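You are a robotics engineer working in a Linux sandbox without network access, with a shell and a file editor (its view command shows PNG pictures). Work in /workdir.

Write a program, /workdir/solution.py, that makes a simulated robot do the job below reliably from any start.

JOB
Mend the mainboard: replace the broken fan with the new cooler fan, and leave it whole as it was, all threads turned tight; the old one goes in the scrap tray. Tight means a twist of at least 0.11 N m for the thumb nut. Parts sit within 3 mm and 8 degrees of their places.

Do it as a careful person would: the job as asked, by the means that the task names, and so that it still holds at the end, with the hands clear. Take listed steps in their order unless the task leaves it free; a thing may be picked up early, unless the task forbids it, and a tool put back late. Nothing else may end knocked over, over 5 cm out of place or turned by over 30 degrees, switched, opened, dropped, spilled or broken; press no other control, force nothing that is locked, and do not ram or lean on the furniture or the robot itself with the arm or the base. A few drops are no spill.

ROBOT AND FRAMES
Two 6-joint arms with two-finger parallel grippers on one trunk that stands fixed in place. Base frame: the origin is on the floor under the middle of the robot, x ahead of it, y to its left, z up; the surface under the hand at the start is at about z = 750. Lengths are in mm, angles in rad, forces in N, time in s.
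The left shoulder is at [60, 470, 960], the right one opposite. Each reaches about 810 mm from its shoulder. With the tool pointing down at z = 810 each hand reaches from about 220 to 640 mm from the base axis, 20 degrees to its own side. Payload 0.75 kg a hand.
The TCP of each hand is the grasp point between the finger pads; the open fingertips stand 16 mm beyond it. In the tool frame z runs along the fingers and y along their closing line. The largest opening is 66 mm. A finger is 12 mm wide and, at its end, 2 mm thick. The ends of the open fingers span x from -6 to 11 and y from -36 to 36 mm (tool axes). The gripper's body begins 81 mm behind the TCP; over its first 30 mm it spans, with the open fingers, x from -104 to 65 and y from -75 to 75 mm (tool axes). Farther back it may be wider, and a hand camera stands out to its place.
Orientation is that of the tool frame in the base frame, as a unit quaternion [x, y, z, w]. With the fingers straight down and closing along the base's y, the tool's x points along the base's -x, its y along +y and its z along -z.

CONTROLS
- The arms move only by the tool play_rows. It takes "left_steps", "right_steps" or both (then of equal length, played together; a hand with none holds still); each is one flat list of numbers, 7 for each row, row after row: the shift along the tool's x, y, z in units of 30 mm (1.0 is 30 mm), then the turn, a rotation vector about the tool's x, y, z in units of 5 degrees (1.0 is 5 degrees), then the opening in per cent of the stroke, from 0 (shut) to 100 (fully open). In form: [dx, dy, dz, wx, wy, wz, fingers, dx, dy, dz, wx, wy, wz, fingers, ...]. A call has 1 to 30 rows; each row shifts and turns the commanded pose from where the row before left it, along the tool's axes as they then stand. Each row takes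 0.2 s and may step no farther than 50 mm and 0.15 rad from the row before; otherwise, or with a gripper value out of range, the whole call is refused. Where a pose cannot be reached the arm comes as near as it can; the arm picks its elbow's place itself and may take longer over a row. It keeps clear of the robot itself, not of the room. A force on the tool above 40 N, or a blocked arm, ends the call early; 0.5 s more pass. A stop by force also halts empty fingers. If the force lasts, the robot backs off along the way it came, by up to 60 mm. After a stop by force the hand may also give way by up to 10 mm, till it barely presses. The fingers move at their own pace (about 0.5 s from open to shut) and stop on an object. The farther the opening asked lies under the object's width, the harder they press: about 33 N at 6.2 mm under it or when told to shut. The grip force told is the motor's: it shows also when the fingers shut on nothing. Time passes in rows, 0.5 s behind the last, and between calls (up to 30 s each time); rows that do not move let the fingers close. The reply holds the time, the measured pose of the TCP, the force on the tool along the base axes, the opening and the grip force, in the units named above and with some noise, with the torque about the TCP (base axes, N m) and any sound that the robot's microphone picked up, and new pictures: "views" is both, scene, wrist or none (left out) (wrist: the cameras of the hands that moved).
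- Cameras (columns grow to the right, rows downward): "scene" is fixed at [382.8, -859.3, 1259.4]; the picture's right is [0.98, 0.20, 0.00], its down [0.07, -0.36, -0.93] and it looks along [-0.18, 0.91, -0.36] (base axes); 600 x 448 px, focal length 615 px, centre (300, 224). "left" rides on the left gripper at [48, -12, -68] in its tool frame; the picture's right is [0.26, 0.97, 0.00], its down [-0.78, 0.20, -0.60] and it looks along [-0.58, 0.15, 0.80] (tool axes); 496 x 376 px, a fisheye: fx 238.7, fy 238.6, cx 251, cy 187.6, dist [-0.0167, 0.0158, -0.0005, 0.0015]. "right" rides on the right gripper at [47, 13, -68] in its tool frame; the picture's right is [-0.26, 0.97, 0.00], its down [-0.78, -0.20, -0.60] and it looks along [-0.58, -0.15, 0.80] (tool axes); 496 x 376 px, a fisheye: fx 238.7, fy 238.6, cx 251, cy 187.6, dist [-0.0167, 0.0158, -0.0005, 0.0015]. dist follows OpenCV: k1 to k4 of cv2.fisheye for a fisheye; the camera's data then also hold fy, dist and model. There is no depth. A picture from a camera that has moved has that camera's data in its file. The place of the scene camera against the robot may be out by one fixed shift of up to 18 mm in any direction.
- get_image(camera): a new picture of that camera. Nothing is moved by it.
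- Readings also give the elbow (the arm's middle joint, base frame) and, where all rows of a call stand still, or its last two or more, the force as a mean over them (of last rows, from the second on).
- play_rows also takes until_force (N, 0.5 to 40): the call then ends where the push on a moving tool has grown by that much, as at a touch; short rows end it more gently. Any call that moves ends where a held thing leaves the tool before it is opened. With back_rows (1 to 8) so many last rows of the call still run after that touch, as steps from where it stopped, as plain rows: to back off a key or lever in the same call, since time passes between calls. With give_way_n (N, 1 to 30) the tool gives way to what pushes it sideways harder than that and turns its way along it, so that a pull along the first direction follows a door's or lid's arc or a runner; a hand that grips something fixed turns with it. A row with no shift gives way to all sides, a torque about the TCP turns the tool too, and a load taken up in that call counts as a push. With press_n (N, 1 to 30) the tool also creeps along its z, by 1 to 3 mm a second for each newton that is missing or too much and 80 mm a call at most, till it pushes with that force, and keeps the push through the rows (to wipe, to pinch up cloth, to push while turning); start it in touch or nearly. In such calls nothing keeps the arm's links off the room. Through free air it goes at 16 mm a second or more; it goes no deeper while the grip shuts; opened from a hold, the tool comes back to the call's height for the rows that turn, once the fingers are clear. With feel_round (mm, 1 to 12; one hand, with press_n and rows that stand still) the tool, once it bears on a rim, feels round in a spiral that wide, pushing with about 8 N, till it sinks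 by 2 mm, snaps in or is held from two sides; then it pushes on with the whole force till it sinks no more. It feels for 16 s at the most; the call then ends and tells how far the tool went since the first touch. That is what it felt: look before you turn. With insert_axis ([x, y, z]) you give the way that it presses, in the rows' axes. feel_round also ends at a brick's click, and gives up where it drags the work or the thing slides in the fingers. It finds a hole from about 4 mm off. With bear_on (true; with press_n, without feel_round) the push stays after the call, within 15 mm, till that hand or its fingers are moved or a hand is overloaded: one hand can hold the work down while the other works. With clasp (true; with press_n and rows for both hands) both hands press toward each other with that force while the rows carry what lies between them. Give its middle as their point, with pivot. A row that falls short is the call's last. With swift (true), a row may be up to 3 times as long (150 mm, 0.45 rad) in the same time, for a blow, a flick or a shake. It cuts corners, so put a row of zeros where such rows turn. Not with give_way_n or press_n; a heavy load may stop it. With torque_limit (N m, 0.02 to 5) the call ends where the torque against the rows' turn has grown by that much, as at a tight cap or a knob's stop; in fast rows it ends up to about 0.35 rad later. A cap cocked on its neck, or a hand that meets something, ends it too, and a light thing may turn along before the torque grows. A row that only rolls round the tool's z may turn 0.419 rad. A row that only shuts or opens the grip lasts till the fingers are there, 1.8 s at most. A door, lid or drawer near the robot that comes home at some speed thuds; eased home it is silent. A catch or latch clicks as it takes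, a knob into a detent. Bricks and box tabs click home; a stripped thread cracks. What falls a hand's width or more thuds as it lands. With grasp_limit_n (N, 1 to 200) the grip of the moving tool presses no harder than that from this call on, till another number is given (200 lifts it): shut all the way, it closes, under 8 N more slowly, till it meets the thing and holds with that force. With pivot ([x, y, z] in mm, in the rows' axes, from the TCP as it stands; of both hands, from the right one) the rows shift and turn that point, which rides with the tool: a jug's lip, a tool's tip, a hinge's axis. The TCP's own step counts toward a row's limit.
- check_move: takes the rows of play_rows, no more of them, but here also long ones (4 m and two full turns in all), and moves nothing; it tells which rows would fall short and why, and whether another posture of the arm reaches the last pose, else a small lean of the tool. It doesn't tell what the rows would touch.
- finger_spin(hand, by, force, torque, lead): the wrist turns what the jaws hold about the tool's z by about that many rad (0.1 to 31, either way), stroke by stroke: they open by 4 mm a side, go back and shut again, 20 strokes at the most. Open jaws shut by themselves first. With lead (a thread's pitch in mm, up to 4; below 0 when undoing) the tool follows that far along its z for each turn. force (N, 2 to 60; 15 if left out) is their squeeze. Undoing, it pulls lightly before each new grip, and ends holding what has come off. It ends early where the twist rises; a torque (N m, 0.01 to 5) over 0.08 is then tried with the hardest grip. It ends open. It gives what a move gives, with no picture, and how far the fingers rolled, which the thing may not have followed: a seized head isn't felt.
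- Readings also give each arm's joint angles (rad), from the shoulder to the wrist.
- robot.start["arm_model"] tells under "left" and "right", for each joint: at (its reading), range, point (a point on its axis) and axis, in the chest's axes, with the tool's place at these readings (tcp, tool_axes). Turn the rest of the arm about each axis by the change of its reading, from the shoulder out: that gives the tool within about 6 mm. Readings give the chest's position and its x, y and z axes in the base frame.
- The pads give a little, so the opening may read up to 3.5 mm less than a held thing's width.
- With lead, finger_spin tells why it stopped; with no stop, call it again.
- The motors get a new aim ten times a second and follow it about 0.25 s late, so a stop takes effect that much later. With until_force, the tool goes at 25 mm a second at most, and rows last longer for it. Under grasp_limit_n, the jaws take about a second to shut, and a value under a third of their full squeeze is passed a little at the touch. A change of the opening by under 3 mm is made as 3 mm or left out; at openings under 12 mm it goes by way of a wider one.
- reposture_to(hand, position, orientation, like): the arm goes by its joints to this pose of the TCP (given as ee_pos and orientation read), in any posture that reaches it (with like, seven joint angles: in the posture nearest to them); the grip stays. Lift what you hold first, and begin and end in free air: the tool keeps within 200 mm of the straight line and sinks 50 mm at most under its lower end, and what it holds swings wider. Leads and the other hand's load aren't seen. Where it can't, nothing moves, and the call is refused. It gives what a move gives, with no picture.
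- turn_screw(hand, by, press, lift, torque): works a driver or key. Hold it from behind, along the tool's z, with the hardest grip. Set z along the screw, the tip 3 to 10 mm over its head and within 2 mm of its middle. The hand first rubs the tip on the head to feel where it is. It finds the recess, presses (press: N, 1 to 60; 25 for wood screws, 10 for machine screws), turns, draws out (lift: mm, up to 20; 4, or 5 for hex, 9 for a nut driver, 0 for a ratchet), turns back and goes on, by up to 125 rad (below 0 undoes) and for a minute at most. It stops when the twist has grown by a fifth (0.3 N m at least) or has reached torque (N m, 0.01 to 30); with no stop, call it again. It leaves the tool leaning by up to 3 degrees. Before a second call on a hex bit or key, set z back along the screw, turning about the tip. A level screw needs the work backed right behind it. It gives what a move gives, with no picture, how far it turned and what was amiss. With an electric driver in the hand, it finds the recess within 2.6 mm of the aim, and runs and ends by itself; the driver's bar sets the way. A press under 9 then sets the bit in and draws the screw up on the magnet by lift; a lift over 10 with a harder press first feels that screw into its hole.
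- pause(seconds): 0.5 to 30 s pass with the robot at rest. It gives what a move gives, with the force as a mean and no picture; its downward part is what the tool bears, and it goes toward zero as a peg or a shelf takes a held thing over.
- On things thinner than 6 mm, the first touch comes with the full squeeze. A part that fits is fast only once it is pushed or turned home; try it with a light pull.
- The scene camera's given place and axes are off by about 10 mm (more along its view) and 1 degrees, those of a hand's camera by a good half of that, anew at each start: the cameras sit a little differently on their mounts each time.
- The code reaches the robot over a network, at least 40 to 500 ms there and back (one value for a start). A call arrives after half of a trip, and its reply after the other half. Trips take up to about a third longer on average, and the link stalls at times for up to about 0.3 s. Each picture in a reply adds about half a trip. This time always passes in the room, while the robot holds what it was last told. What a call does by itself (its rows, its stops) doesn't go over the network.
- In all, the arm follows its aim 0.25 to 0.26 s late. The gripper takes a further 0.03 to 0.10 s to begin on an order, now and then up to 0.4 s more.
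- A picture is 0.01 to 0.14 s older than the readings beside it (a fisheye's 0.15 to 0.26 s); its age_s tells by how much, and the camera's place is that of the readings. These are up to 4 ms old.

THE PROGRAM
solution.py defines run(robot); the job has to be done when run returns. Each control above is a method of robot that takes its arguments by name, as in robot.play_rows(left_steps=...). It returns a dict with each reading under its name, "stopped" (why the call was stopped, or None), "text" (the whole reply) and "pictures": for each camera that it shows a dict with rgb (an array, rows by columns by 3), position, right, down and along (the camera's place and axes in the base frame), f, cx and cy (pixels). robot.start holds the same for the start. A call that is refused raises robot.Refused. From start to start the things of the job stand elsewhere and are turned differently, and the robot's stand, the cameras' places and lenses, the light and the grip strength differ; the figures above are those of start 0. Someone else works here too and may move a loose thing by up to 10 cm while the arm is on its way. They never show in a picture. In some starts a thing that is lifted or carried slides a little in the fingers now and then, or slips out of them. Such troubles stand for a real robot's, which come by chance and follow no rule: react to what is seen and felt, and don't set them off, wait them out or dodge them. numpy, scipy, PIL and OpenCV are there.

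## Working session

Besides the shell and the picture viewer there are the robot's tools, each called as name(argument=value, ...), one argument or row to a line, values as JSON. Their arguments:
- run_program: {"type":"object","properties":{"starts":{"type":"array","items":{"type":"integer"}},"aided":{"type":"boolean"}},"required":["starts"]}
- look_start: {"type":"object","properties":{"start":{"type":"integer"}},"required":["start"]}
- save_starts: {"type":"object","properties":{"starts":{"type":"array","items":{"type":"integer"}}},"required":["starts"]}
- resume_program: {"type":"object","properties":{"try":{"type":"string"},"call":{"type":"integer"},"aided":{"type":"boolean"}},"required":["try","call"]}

Start 0 reads:
t: 0.0
left_ee_pos: [351.8, 20.1, 991.7]
left_orientation: [0.002, 1.0, 0.008, -0.005]
left_contact_force: [1.4, -1.1, 1.0]
left_ft_torque: [0.02, 0.03, 0.06]
left_gripper_width: 65.9
left_grip_force: 0.1
left_joint angles: [0.995, 0.726, 0.0, 0.689, 0.0, 1.745, 0.99]
left_elbow: [193.1, 266.1, 1144.9]
right_ee_pos: [395.1, -469.6, 1034.7]
right_orientation: [0.001, 1.0, -0.001, -0.007]
right_contact_force: [-0.2, -0.6, -0.3]
right_ft_torque: [0.0, 0.01, 0.0]
right_gripper_width: 65.9
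right_grip_force: 0.1
right_joint angles: [0.002, -0.066, 0.0, 1.733, -0.002, 1.491, 0.003]
right_elbow: [99.2, -469.9, 1263.1]
chest position: [-0.0, -0.0, 959.9]
chest axes: [[1.0, 0.0, 0.0], [0.0, 1.0, 0.0], [0.0, 0.0, 1.0]]
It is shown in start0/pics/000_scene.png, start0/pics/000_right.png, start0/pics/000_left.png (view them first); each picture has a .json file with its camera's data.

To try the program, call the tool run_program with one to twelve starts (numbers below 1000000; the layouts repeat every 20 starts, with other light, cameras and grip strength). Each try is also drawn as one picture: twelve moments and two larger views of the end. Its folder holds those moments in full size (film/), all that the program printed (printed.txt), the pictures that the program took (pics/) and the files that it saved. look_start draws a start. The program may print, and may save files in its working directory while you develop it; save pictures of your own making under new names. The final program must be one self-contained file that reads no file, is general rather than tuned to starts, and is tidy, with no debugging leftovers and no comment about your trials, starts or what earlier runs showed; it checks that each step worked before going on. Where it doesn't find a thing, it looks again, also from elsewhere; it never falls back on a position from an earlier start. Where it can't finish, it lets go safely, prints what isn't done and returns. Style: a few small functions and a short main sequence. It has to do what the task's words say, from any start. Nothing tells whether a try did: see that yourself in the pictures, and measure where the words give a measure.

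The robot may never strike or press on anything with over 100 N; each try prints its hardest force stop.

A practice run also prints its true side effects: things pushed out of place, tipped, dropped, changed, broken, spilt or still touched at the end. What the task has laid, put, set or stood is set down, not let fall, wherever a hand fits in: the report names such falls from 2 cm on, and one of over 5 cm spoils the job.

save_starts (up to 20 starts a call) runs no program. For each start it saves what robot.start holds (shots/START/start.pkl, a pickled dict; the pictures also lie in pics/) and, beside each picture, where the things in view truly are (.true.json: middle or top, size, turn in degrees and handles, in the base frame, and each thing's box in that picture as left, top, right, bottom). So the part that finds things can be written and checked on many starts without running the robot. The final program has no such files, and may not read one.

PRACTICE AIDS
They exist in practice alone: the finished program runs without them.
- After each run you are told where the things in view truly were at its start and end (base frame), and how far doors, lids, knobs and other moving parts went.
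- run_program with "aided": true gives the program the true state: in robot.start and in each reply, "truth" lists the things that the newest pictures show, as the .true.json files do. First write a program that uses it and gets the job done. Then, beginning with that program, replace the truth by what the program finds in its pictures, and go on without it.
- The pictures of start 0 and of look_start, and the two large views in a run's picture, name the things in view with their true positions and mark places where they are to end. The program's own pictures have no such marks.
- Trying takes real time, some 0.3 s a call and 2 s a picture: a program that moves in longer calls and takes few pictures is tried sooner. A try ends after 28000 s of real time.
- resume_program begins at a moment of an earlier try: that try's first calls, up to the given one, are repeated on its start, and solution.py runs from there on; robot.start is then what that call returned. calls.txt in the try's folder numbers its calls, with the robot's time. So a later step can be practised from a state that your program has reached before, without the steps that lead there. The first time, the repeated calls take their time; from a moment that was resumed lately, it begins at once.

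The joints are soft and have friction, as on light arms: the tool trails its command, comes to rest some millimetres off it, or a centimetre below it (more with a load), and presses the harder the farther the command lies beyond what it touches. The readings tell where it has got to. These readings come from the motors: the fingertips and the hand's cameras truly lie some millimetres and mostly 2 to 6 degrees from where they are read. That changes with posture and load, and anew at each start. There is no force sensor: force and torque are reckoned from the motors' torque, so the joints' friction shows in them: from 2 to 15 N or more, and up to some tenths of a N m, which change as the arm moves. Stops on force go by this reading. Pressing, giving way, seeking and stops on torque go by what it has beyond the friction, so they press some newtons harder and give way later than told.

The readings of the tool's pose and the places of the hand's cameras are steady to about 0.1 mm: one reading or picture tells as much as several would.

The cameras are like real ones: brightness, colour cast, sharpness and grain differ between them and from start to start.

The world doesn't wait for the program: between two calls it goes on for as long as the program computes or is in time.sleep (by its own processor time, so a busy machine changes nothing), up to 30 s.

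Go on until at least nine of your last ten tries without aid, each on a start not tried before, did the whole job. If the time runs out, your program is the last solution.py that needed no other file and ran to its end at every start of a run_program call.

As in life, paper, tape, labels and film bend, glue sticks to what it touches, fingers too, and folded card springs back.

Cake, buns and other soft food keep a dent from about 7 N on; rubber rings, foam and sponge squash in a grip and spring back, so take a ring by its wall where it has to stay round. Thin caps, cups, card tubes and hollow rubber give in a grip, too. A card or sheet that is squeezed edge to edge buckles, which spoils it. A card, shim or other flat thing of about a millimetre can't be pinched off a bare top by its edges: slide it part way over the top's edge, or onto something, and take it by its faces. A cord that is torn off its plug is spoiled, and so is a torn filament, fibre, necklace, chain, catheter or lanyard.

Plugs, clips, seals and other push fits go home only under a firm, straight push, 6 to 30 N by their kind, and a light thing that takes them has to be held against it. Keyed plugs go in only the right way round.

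```bash
cd /workdir; ls -laR . | head -50; cat start0/pics/*.json; nproc; python3 --version
```

```text
.:
total 16
drwxr-xr-x  4 agent agent 4096 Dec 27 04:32 .
drwxr-xr-x 22 root  root  4096 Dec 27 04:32 ..
drwxr-xr-x  2 agent agent 4096 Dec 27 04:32 pics
drwxr-xr-x  3 agent agent 4096 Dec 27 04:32 start0

./pics:
total 8
drwxr-xr-x 2 agent agent 4096 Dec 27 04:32 .
drwxr-xr-x 4 agent agent 4096 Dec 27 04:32 ..

./start0:
total 12
drwxr-xr-x 3 agent agent 4096 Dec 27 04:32 .
drwxr-xr-x 4 agent agent 4096 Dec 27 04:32 ..
drwxr-xr-x 2 agent agent 4096 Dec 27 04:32 pics

./start0/pics:
total 928
drwxr-xr-x 2 agent agent   4096 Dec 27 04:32 .
drwxr-xr-x 3 agent agent   4096 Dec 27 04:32 ..
-rw-r--r-- 1 agent agent    270 Jan  1  1970 000_left.json
-rw-r--r-- 1 agent agent 270943 Jan  1  1970 000_left.png
-rw-r--r-- 1 agent agent    273 Jan  1  1970 000_right.json
-rw-r--r-- 1 agent agent 290504 Jan  1  1970 000_right.png
-rw-r--r-- 1 agent agent    196 Jan  1  1970 000_scene.json
-rw-r--r-- 1 agent agent 362508 Jan  1  1970 000_scene.png
{"position": [304.3, 6.6, 1058.8], "right": [-0.2534, 0.9672, 0.0201], "down": [0.782, 0.1926, 0.5927], "along": [0.5693, 0.1659, -0.8052], "f": 238.7, "cx": 251.0, "cy": 187.6, "fy": 238.6, "dist": [-0.0167, 0.0158, -0.0005, 0.0015], "model": "fisheye", "age_s": 0.219}{"position": [349.1, -456.4, 1103.5], "right": [0.2551, 0.9669, -0.0049], "down": [0.7845, -0.204, 0.5856], "along": [0.5653, -0.1532, -0.8105], "f": 238.7, "cx": 251.0, "cy": 187.6, "fy": 238.6, "dist": [-0.0167, 0.0158, -0.0005, 0.0015], "model": "fisheye", "age_s": 0.2}{"position": [382.8, -859.3, 1259.4], "right": [0.9801, 0.1984, 0.0], "down": [0.0723, -0.3573, -0.9312], "along": [-0.1847, 0.9127, -0.3645], "f": 615.4, "cx": 300.0, "cy": 224.0, "age_s": 0.022}2
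Python 3.13.15
```

View /workdir/start0/pics/000_scene.png

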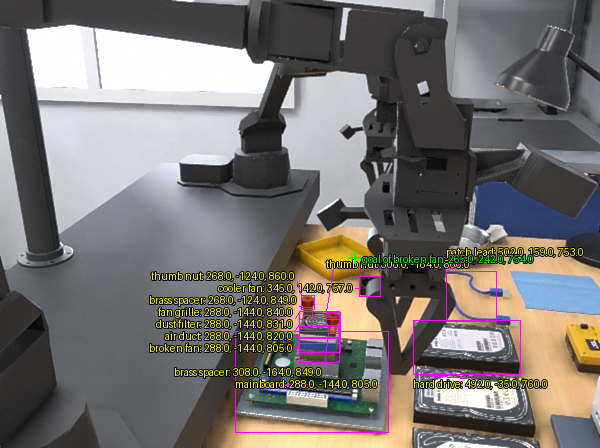

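View /workdir/start0/pics/000_right.png

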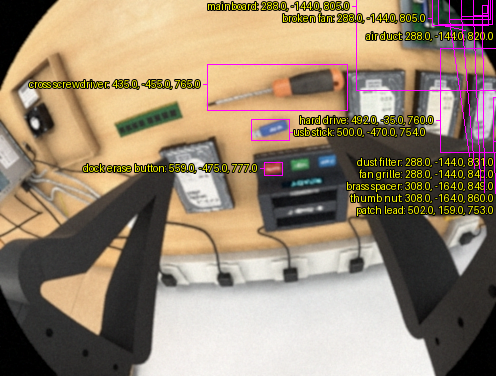

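View /workdir/start0/pics/000_left.png

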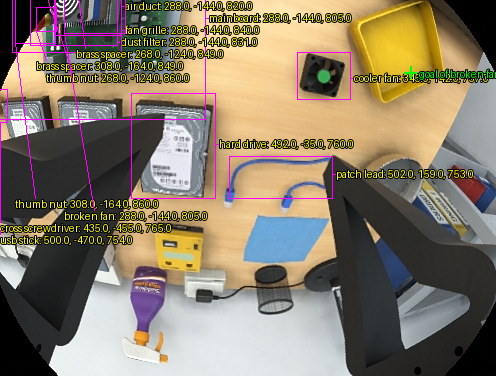

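save_starts(
  starts=[0,1,2,3,4,5,6,7,8,9,10,11,12,13,14,15,16,17,18,19],
)

```text
shots/0: start.pkl, pics/000_scene.true.json, pics/000_right.true.json, pics/000_left.true.json
shots/1: start.pkl, pics/000_scene.true.json, pics/000_right.true.json, pics/000_left.true.json
shots/2: start.pkl, pics/000_scene.true.json, pics/000_right.true.json, pics/000_left.true.json
shots/3: start.pkl, pics/000_scene.true.json, pics/000_right.true.json, pics/000_left.true.json
shots/4: start.pkl, pics/000_scene.true.json, pics/000_right.true.json, pics/000_left.true.json
shots/5: start.pkl, pics/000_scene.true.json, pics/000_right.true.json, pics/000_left.true.json
shots/6: start.pkl, pics/000_scene.true.json, pics/000_right.true.json, pics/000_left.true.json
shots/7: start.pkl, pics/000_scene.true.json, pics/000_right.true.json, pics/000_left.true.json
shots/8: start.pkl, pics/000_scene.true.json, pics/000_right.true.json, pics/000_left.true.json
shots/9: start.pkl, pics/000_scene.true.json, pics/000_right.true.json, pics/000_left.true.json
shots/10: start.pkl, pics/000_scene.true.json, pics/000_right.true.json, pics/000_left.true.json
shots/11: start.pkl, pics/000_scene.true.json, pics/000_right.true.json, pics/000_left.true.json
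shots/12: start.pkl, pics/000_scene.true.json, pics/000_right.true.json, pics/000_left.true.json
shots/13: start.pkl, pics/000_scene.true.json, pics/000_right.true.json, pics/000_left.true.json
shots/14: start.pkl, pics/000_scene.true.json, pics/000_right.true.json, pics/000_left.true.json
shots/15: start.pkl, pics/000_scene.true.json, pics/000_right.true.json, pics/000_left.true.json
shots/16: start.pkl, pics/000_scene.true.json, pics/000_right.true.json, pics/000_left.true.json
shots/17: start.pkl, pics/000_scene.true.json, pics/000_right.true.json, pics/000_left.true.json
shots/18: start.pkl, pics/000_scene.true.json, pics/000_right.true.json, pics/000_left.true.json
shots/19: start.pkl, pics/000_scene.true.json, pics/000_right.true.json, pics/000_left.true.json
```

```bash
cd /workdir; ls shots/0 shots/0/pics; cat shots/0/pics/000_scene.true.json; echo; cat shots/0/pics/000_left.true.json; echo; python3 -c "
import pickle
d=pickle.load(open('shots/0/start.pkl','rb'))
for k,v in d.items():
    if k=='pictures':
        for c,p in v.items(): print(c,{a:(b if a!='rgb' else b.shape) for a,b in p.items()})
    else: print(k,':',v)
"; pip list 2>/dev/null
```

```text
shots/0:
pics
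start.pkl

shots/0/pics:
000_left.json
000_left.png
000_left.true.json
000_right.json
000_right.png
000_right.true.json
000_scene.json
000_scene.png
000_scene.true.json
{"time_s": 0.0, "things": [{"name": "mainboard", "centre": [288.0, -144.0, 805.0], "size": [200.0, 190.0, 111.0], "yaw": -90.0, "tilt": 0, "foot_top_z": [750.0, 861.0], "box": [235, 331, 388, 432]}, {"name": "cooler fan", "centre": [345.0, 142.0, 757.0], "size": [50.0, 50.0, 15.0], "yaw": -86.0, "tilt": 0, "foot_top_z": [750.0, 765.0], "box": [359, 276, 380, 296]}, {"name": "air duct", "centre": [288.0, -144.0, 820.0], "size": [50.0, 50.0, 14.0], "yaw": -90.0, "tilt": 0, "foot_top_z": [813.0, 827.0], "box": [299, 326, 340, 352]}, {"name": "dust filter", "centre": [288.0, -144.0, 831.0], "size": [50.0, 50.0, 9.0], "yaw": -90.0, "tilt": 0, "foot_top_z": [827.0, 836.0], "box": [299, 319, 340, 343]}, {"name": "fan grille", "centre": [288.0, -144.0, 840.0], "size": [50.0, 50.0, 8.0], "yaw": -90.0, "tilt": 0, "foot_top_z": [836.0, 844.0], "box": [299, 311, 339, 337]}, {"name": "brass spacer", "centre": [268.0, -124.0, 849.0], "size": [13.0, 13.0, 10.0], "yaw": -90.0, "tilt": 0, "foot_top_z": [844.0, 854.0], "box": [303, 307, 312, 315]}, {"name": "brass spacer", "centre": [308.0, -164.0, 849.0], "size": [13.0, 13.0, 10.0], "yaw": -90.0, "tilt": 0, "foot_top_z": [844.0, 854.0], "box": [328, 325, 338, 333]}, {"name": "thumb nut", "centre": [268.0, -124.0, 860.0], "size": [18.0, 18.0, 12.0], "yaw": -90.0, "tilt": 0, "foot_top_z": [854.0, 866.0], "box": [301, 295, 314, 309]}, {"name": "thumb nut", "centre": [308.0, -164.0, 860.0], "size": [18.0, 18.0, 12.0], "yaw": -90.0, "tilt": 0, "foot_top_z": [854.0, 866.0], "box": [326, 312, 340, 326]}, {"name": "broken fan", "centre": [288.0, -144.0, 805.0], "size": [50.0, 50.0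, 15.0], "yaw": -90.0, "tilt": 0, "foot_top_z": [798.0, 813.0], "box": [299, 338, 339, 362]}, {"name": "scrap", "top": [265.0, 242.0, 754.0], "size": [124.0, 114.0], "yaw": 133.0}, {"name": "hard drive", "centre": [492.0, -35.0, 760.0], "size": [102.0, 147.0, 20.0], "yaw": -88.0, "tilt": 0, "foot_top_z": [750.0, 770.0], "box": [413, 320, 520, 374]}, {"name": "cross screwdriver", "centre": [435.0, -455.0, 765.0], "size": [204.0, 34.0, 31.0], "yaw": -86.0, "tilt": 0, "foot_top_z": [750.0, 781.0], "handles": [[431.0, -399.0, 765.0]]}, {"name": "usb stick", "centre": [500.0, -470.0, 754.0], "size": [58.0, 18.0, 9.0], "yaw": -80.0, "tilt": 0, "foot_top_z": [750.0, 759.0]}, {"name": "dock erase button", "centre": [559.0, -475.0, 777.0], "handles": [[559.0, -475.0, 778.0]], "moves": "slides", "axis": [0.0, 0.0, -1.0], "now": -0.0, "shut_open": [0.0, 2.0]}, {"name": "patch lead", "centre": [502.0, 159.0, 753.0], "corners": [[551.0, 60.0, 756.0], [518.0, 231.0, 753.0], [466.0, 224.0, 753.0], [508.0, 67.0, 753.0]], "top_z": 756.0, "box": [446, 271, 496, 321]}]}
{"time_s": 0.0, "things": [{"name": "mainboard", "centre": [288.0, -144.0, 805.0], "size": [200.0, 190.0, 111.0], "yaw": -90.0, "tilt": 0, "foot_top_z": [750.0, 861.0], "box": [-10, -83, 205, 119]}, {"name": "cooler fan", "centre": [345.0, 142.0, 757.0], "size": [50.0, 50.0, 15.0], "yaw": -86.0, "tilt": 0, "foot_top_z": [750.0, 765.0], "box": [297, 52, 350, 99]}, {"name": "air duct", "centre": [288.0, -144.0, 820.0], "size": [50.0, 50.0, 14.0], "yaw": -90.0, "tilt": 0, "foot_top_z": [813.0, 827.0], "box": [54, -38, 121, 35]}, {"name": "dust filter", "centre": [288.0, -144.0, 831.0], "size": [50.0, 50.0, 9.0], "yaw": -90.0, "tilt": 0, "foot_top_z": [827.0, 836.0], "box": [30, -41, 117, 45]}, {"name": "fan grille", "centre":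 [288.0, -144.0, 840.0], "size": [50.0, 50.0, 8.0], "yaw": -90.0, "tilt": 0, "foot_top_z": [836.0, 844.0], "box": [12, -56, 121, 52]}, {"name": "brass spacer", "centre": [268.0, -124.0, 849.0], "size": [13.0, 13.0, 10.0], "yaw": -90.0, "tilt": 0, "foot_top_z": [844.0, 854.0], "box": [76, -38, 95, -18]}, {"name": "brass spacer", "centre": [308.0, -164.0, 849.0], "size": [13.0, 13.0, 10.0], "yaw": -90.0, "tilt": 0, "foot_top_z": [844.0, 854.0], "box": [36, 7, 56, 31]}, {"name": "thumb nut", "centre": [268.0, -124.0, 860.0], "size": [18.0, 18.0, 12.0], "yaw": -90.0, "tilt": 0, "foot_top_z": [854.0, 866.0], "box": [46, -53, 98, -5]}, {"name": "thumb nut", "centre": [308.0, -164.0, 860.0], "size": [18.0, 18.0, 12.0], "yaw": -90.0, "tilt": 0, "foot_top_z": [854.0, 866.0], "box": [15, -1, 55, 43]}, {"name": "broken fan", "centre": [288.0, -144.0, 805.0], "size": [50.0, 50.0, 15.0], "yaw": -90.0, "tilt": 0, "foot_top_z": [798.0, 813.0], "box": [64, -34, 125, 33]}, {"name": "scrap", "top": [265.0, 242.0, 754.0], "size": [124.0, 114.0], "yaw": 133.0}, {"name": "hard drive", "centre": [492.0, -35.0, 760.0], "size": [102.0, 147.0, 20.0], "yaw": -88.0, "tilt": 0, "foot_top_z": [750.0, 770.0], "box": [131, 93, 215, 198]}, {"name": "cross screwdriver", "centre": [435.0, -455.0, 765.0], "size": [204.0, 34.0, 31.0], "yaw": -86.0, "tilt": 0, "foot_top_z": [750.0, 781.0], "handles": [[431.0, -399.0, 765.0]], "box": [-17, 89, 7, 122]}, {"name": "usb stick", "centre": [500.0, -470.0, 754.0], "size": [58.0, 18.0, 9.0], "yaw": -80.0, "tilt": 0, "foot_top_z": [750.0, 759.0], "box": [-19, 131, -11, 142]}, {"name": "dock erase button", "centre": [559.0, -475.0, 777.0], "handles": [[559.0, -475.0, 778.0]], "moves": "slides", "axis": [0.0, 0.0, -1.0], "now": -0.0, "shut_open": [0.0, 2.0]}, {"name":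 "patch lead", "centre": [502.0, 159.0, 753.0], "corners": [[551.0, 60.0, 756.0], [518.0, 231.0, 753.0], [466.0, 224.0, 753.0], [508.0, 67.0, 753.0]], "top_z": 756.0, "box": [229, 156, 332, 198]}]}
stopped : None
text : t: 0.0
left_ee_pos: [351.8, 20.1, 991.7]
left_orientation: [0.002, 1.0, 0.008, -0.005]
left_contact_force: [1.4, -1.1, 1.0]
left_ft_torque: [0.02, 0.03, 0.06]
left_gripper_width: 65.9
left_grip_force: 0.1
left_joint angles: [0.995, 0.726, 0.0, 0.689, 0.0, 1.745, 0.99]
left_elbow: [193.1, 266.1, 1144.9]
right_ee_pos: [395.1, -469.6, 1034.7]
right_orientation: [0.001, 1.0, -0.001, -0.007]
right_contact_force: [-0.2, -0.6, -0.3]
right_ft_torque: [0.0, 0.01, 0.0]
right_gripper_width: 65.9
right_grip_force: 0.1
right_joint angles: [0.002, -0.066, 0.0, 1.733, -0.002, 1.491, 0.003]
right_elbow: [99.2, -469.9, 1263.1]
chest position: [-0.0, -0.0, 959.9]
chest axes: [[1.0, 0.0, 0.0], [0.0, 1.0, 0.0], [0.0, 0.0, 1.0]]
t : 0.0
left_ee_pos : [351.8, 20.1, 991.7]
left_orientation : [0.002, 1.0, 0.008, -0.005]
left_contact_force : [1.4, -1.1, 1.0]
left_ft_torque : [0.02, 0.03, 0.06]
left_gripper_width : 65.9
left_grip_force : 0.1
left_joint angles : [0.995, 0.726, 0.0, 0.689, 0.0, 1.745, 0.99]
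left_elbow : [193.1, 266.1, 1144.9]
right_ee_pos : [395.1, -469.6, 1034.7]
right_orientation : [0.001, 1.0, -0.001, -0.007]
right_contact_force : [-0.2, -0.6, -0.3]
right_ft_torque : [0.0, 0.01, 0.0]
right_gripper_width : 65.9
right_grip_force : 0.1
right_joint angles : [0.002, -0.066, 0.0, 1.733, -0.002, 1.491, 0.003]
right_elbow : [99.2, -469.9, 1263.1]
chest position : [-0.0, -0.0, 959.9]
chest axes : [[1.0, 0.0, 0.0], [0.0, 1.0, 0.0], [0.0, 0.0, 1.0]]
scene {'position': array([ 382.8, -859.3, 1259.4]), 'right': array([0.9801, 0.1984, 0.    ]), 'down': array([ 0.0723, -0.3573, -0.9312]), 'along': array([-0.1847,  0.9127, -0.3645]), 'f': 615.4, 'cx': 300.0, 'cy': 224.0, 'age_s': 0.022, 'rgb': (448, 600, 3)}
right {'position': array([ 349.1, -456.4, 1103.5]), 'right': array([ 0.2551,  0.9669, -0.0049]), 'down': array([ 0.7845, -0.204 ,  0.5856]), 'along': array([ 0.5653, -0.1532, -0.8105]), 'f': 238.7, 'cx': 251.0, 'cy': 187.6, 'fy': 238.6, 'dist': array([-0.0167,  0.0158, -0.0005,  0.0015]), 'model': 'fisheye', 'age_s': 0.2, 'rgb': (376, 496, 3)}
left {'position': array([ 304.3,    6.6, 1058.8]), 'right': array([-0.2534,  0.9672,  0.0201]), 'down': array([0.782 , 0.1926, 0.5927]), 'along': array([ 0.5693,  0.1659, -0.8052]), 'f': 238.7, 'cx': 251.0, 'cy': 187.6, 'fy': 238.6, 'dist': array([-0.0167,  0.0158, -0.0005,  0.0015]), 'model': 'fisheye', 'age_s': 0.219, 'rgb': (376, 496, 3)}
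arm_model : {'left': {'at': [0.99554, 0.72571, 0.0, 0.68975, 0.00035, 1.74585, 0.99047], 'range': [[-3.05433, 3.05433], [-1.81514, 1.22173], [0.0, 0.0], [0.03491, 3.10669], [-3.05433, 3.05433], [-1.8326, 2.19911], [-3.05433, 3.05433]], 'point': [[60.0, 470.0, -48.1], [60.0, 470.0, 0.0], [60.0, 470.0, 0.0], [192.6, 265.6, 184.9], [300.0, 99.8, 215.8], [353.8, 16.9, 231.3], [352.6, 18.6, 126.6]], 'axis': [[0.0, 0.0, -1.0], [0.8391, 0.544, 0.0], [0.0, 0.0, 0.0], [0.8391, 0.544, 0.0], [-0.5375, 0.829, -0.1547], [0.8391, 0.544, -0.0004], [0.0111, -0.0164, 0.9998]], 'slides': [False, False, False, False, False, False, False], 'tcp': [351.7, 20.1, 31.6], 'tool_axes': [[-0.9999, 0.0044, 0.0104], [0.0045, 0.9999, 0.0163], [-0.0103, 0.0164, -0.9998]]}, 'right': {'at': [0.00227, -0.0665, 0.0, 1.73276, -0.00262, 1.49069, 0.00297], 'range': [[-3.05433, 3.05433], [-1.81514, 1.22173], [0.0, 0.0], [0.03491, 3.10669], [-3.05433, 3.05433], [-1.8326, 2.19911], [-3.05433, 3.05433]], 'point': [[60.0, -470.0, -48.0], [60.0, -470.0, 0.0], [60.0, -470.0, 0.0], [99.5, -469.9, 303.3], [298.6, -469.5, 284.2], [398.1, -469.2, 274.7], [396.5, -469.5, 169.9]], 'axis': [[0.0, 0.0, 1.0], [-0.0022, 1.0, 0.0], [0.0, 0.0, 0.0], [-0.0022, 1.0, 0.0], [0.9954, 0.0022, -0.0954], [-0.0025, 1.0, -0.0025], [-0.0154, -0.0026, -0.9999]], 'slides': [False, False, False, False, False, False, False], 'tcp': [395.1, -469.8, 75.0], 'tool_axes': [[-0.9999, 0.0013, 0.0146], [0.0013, 1.0, -0.0026], [-0.0146, -0.0026, -0.9999]]}}
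```

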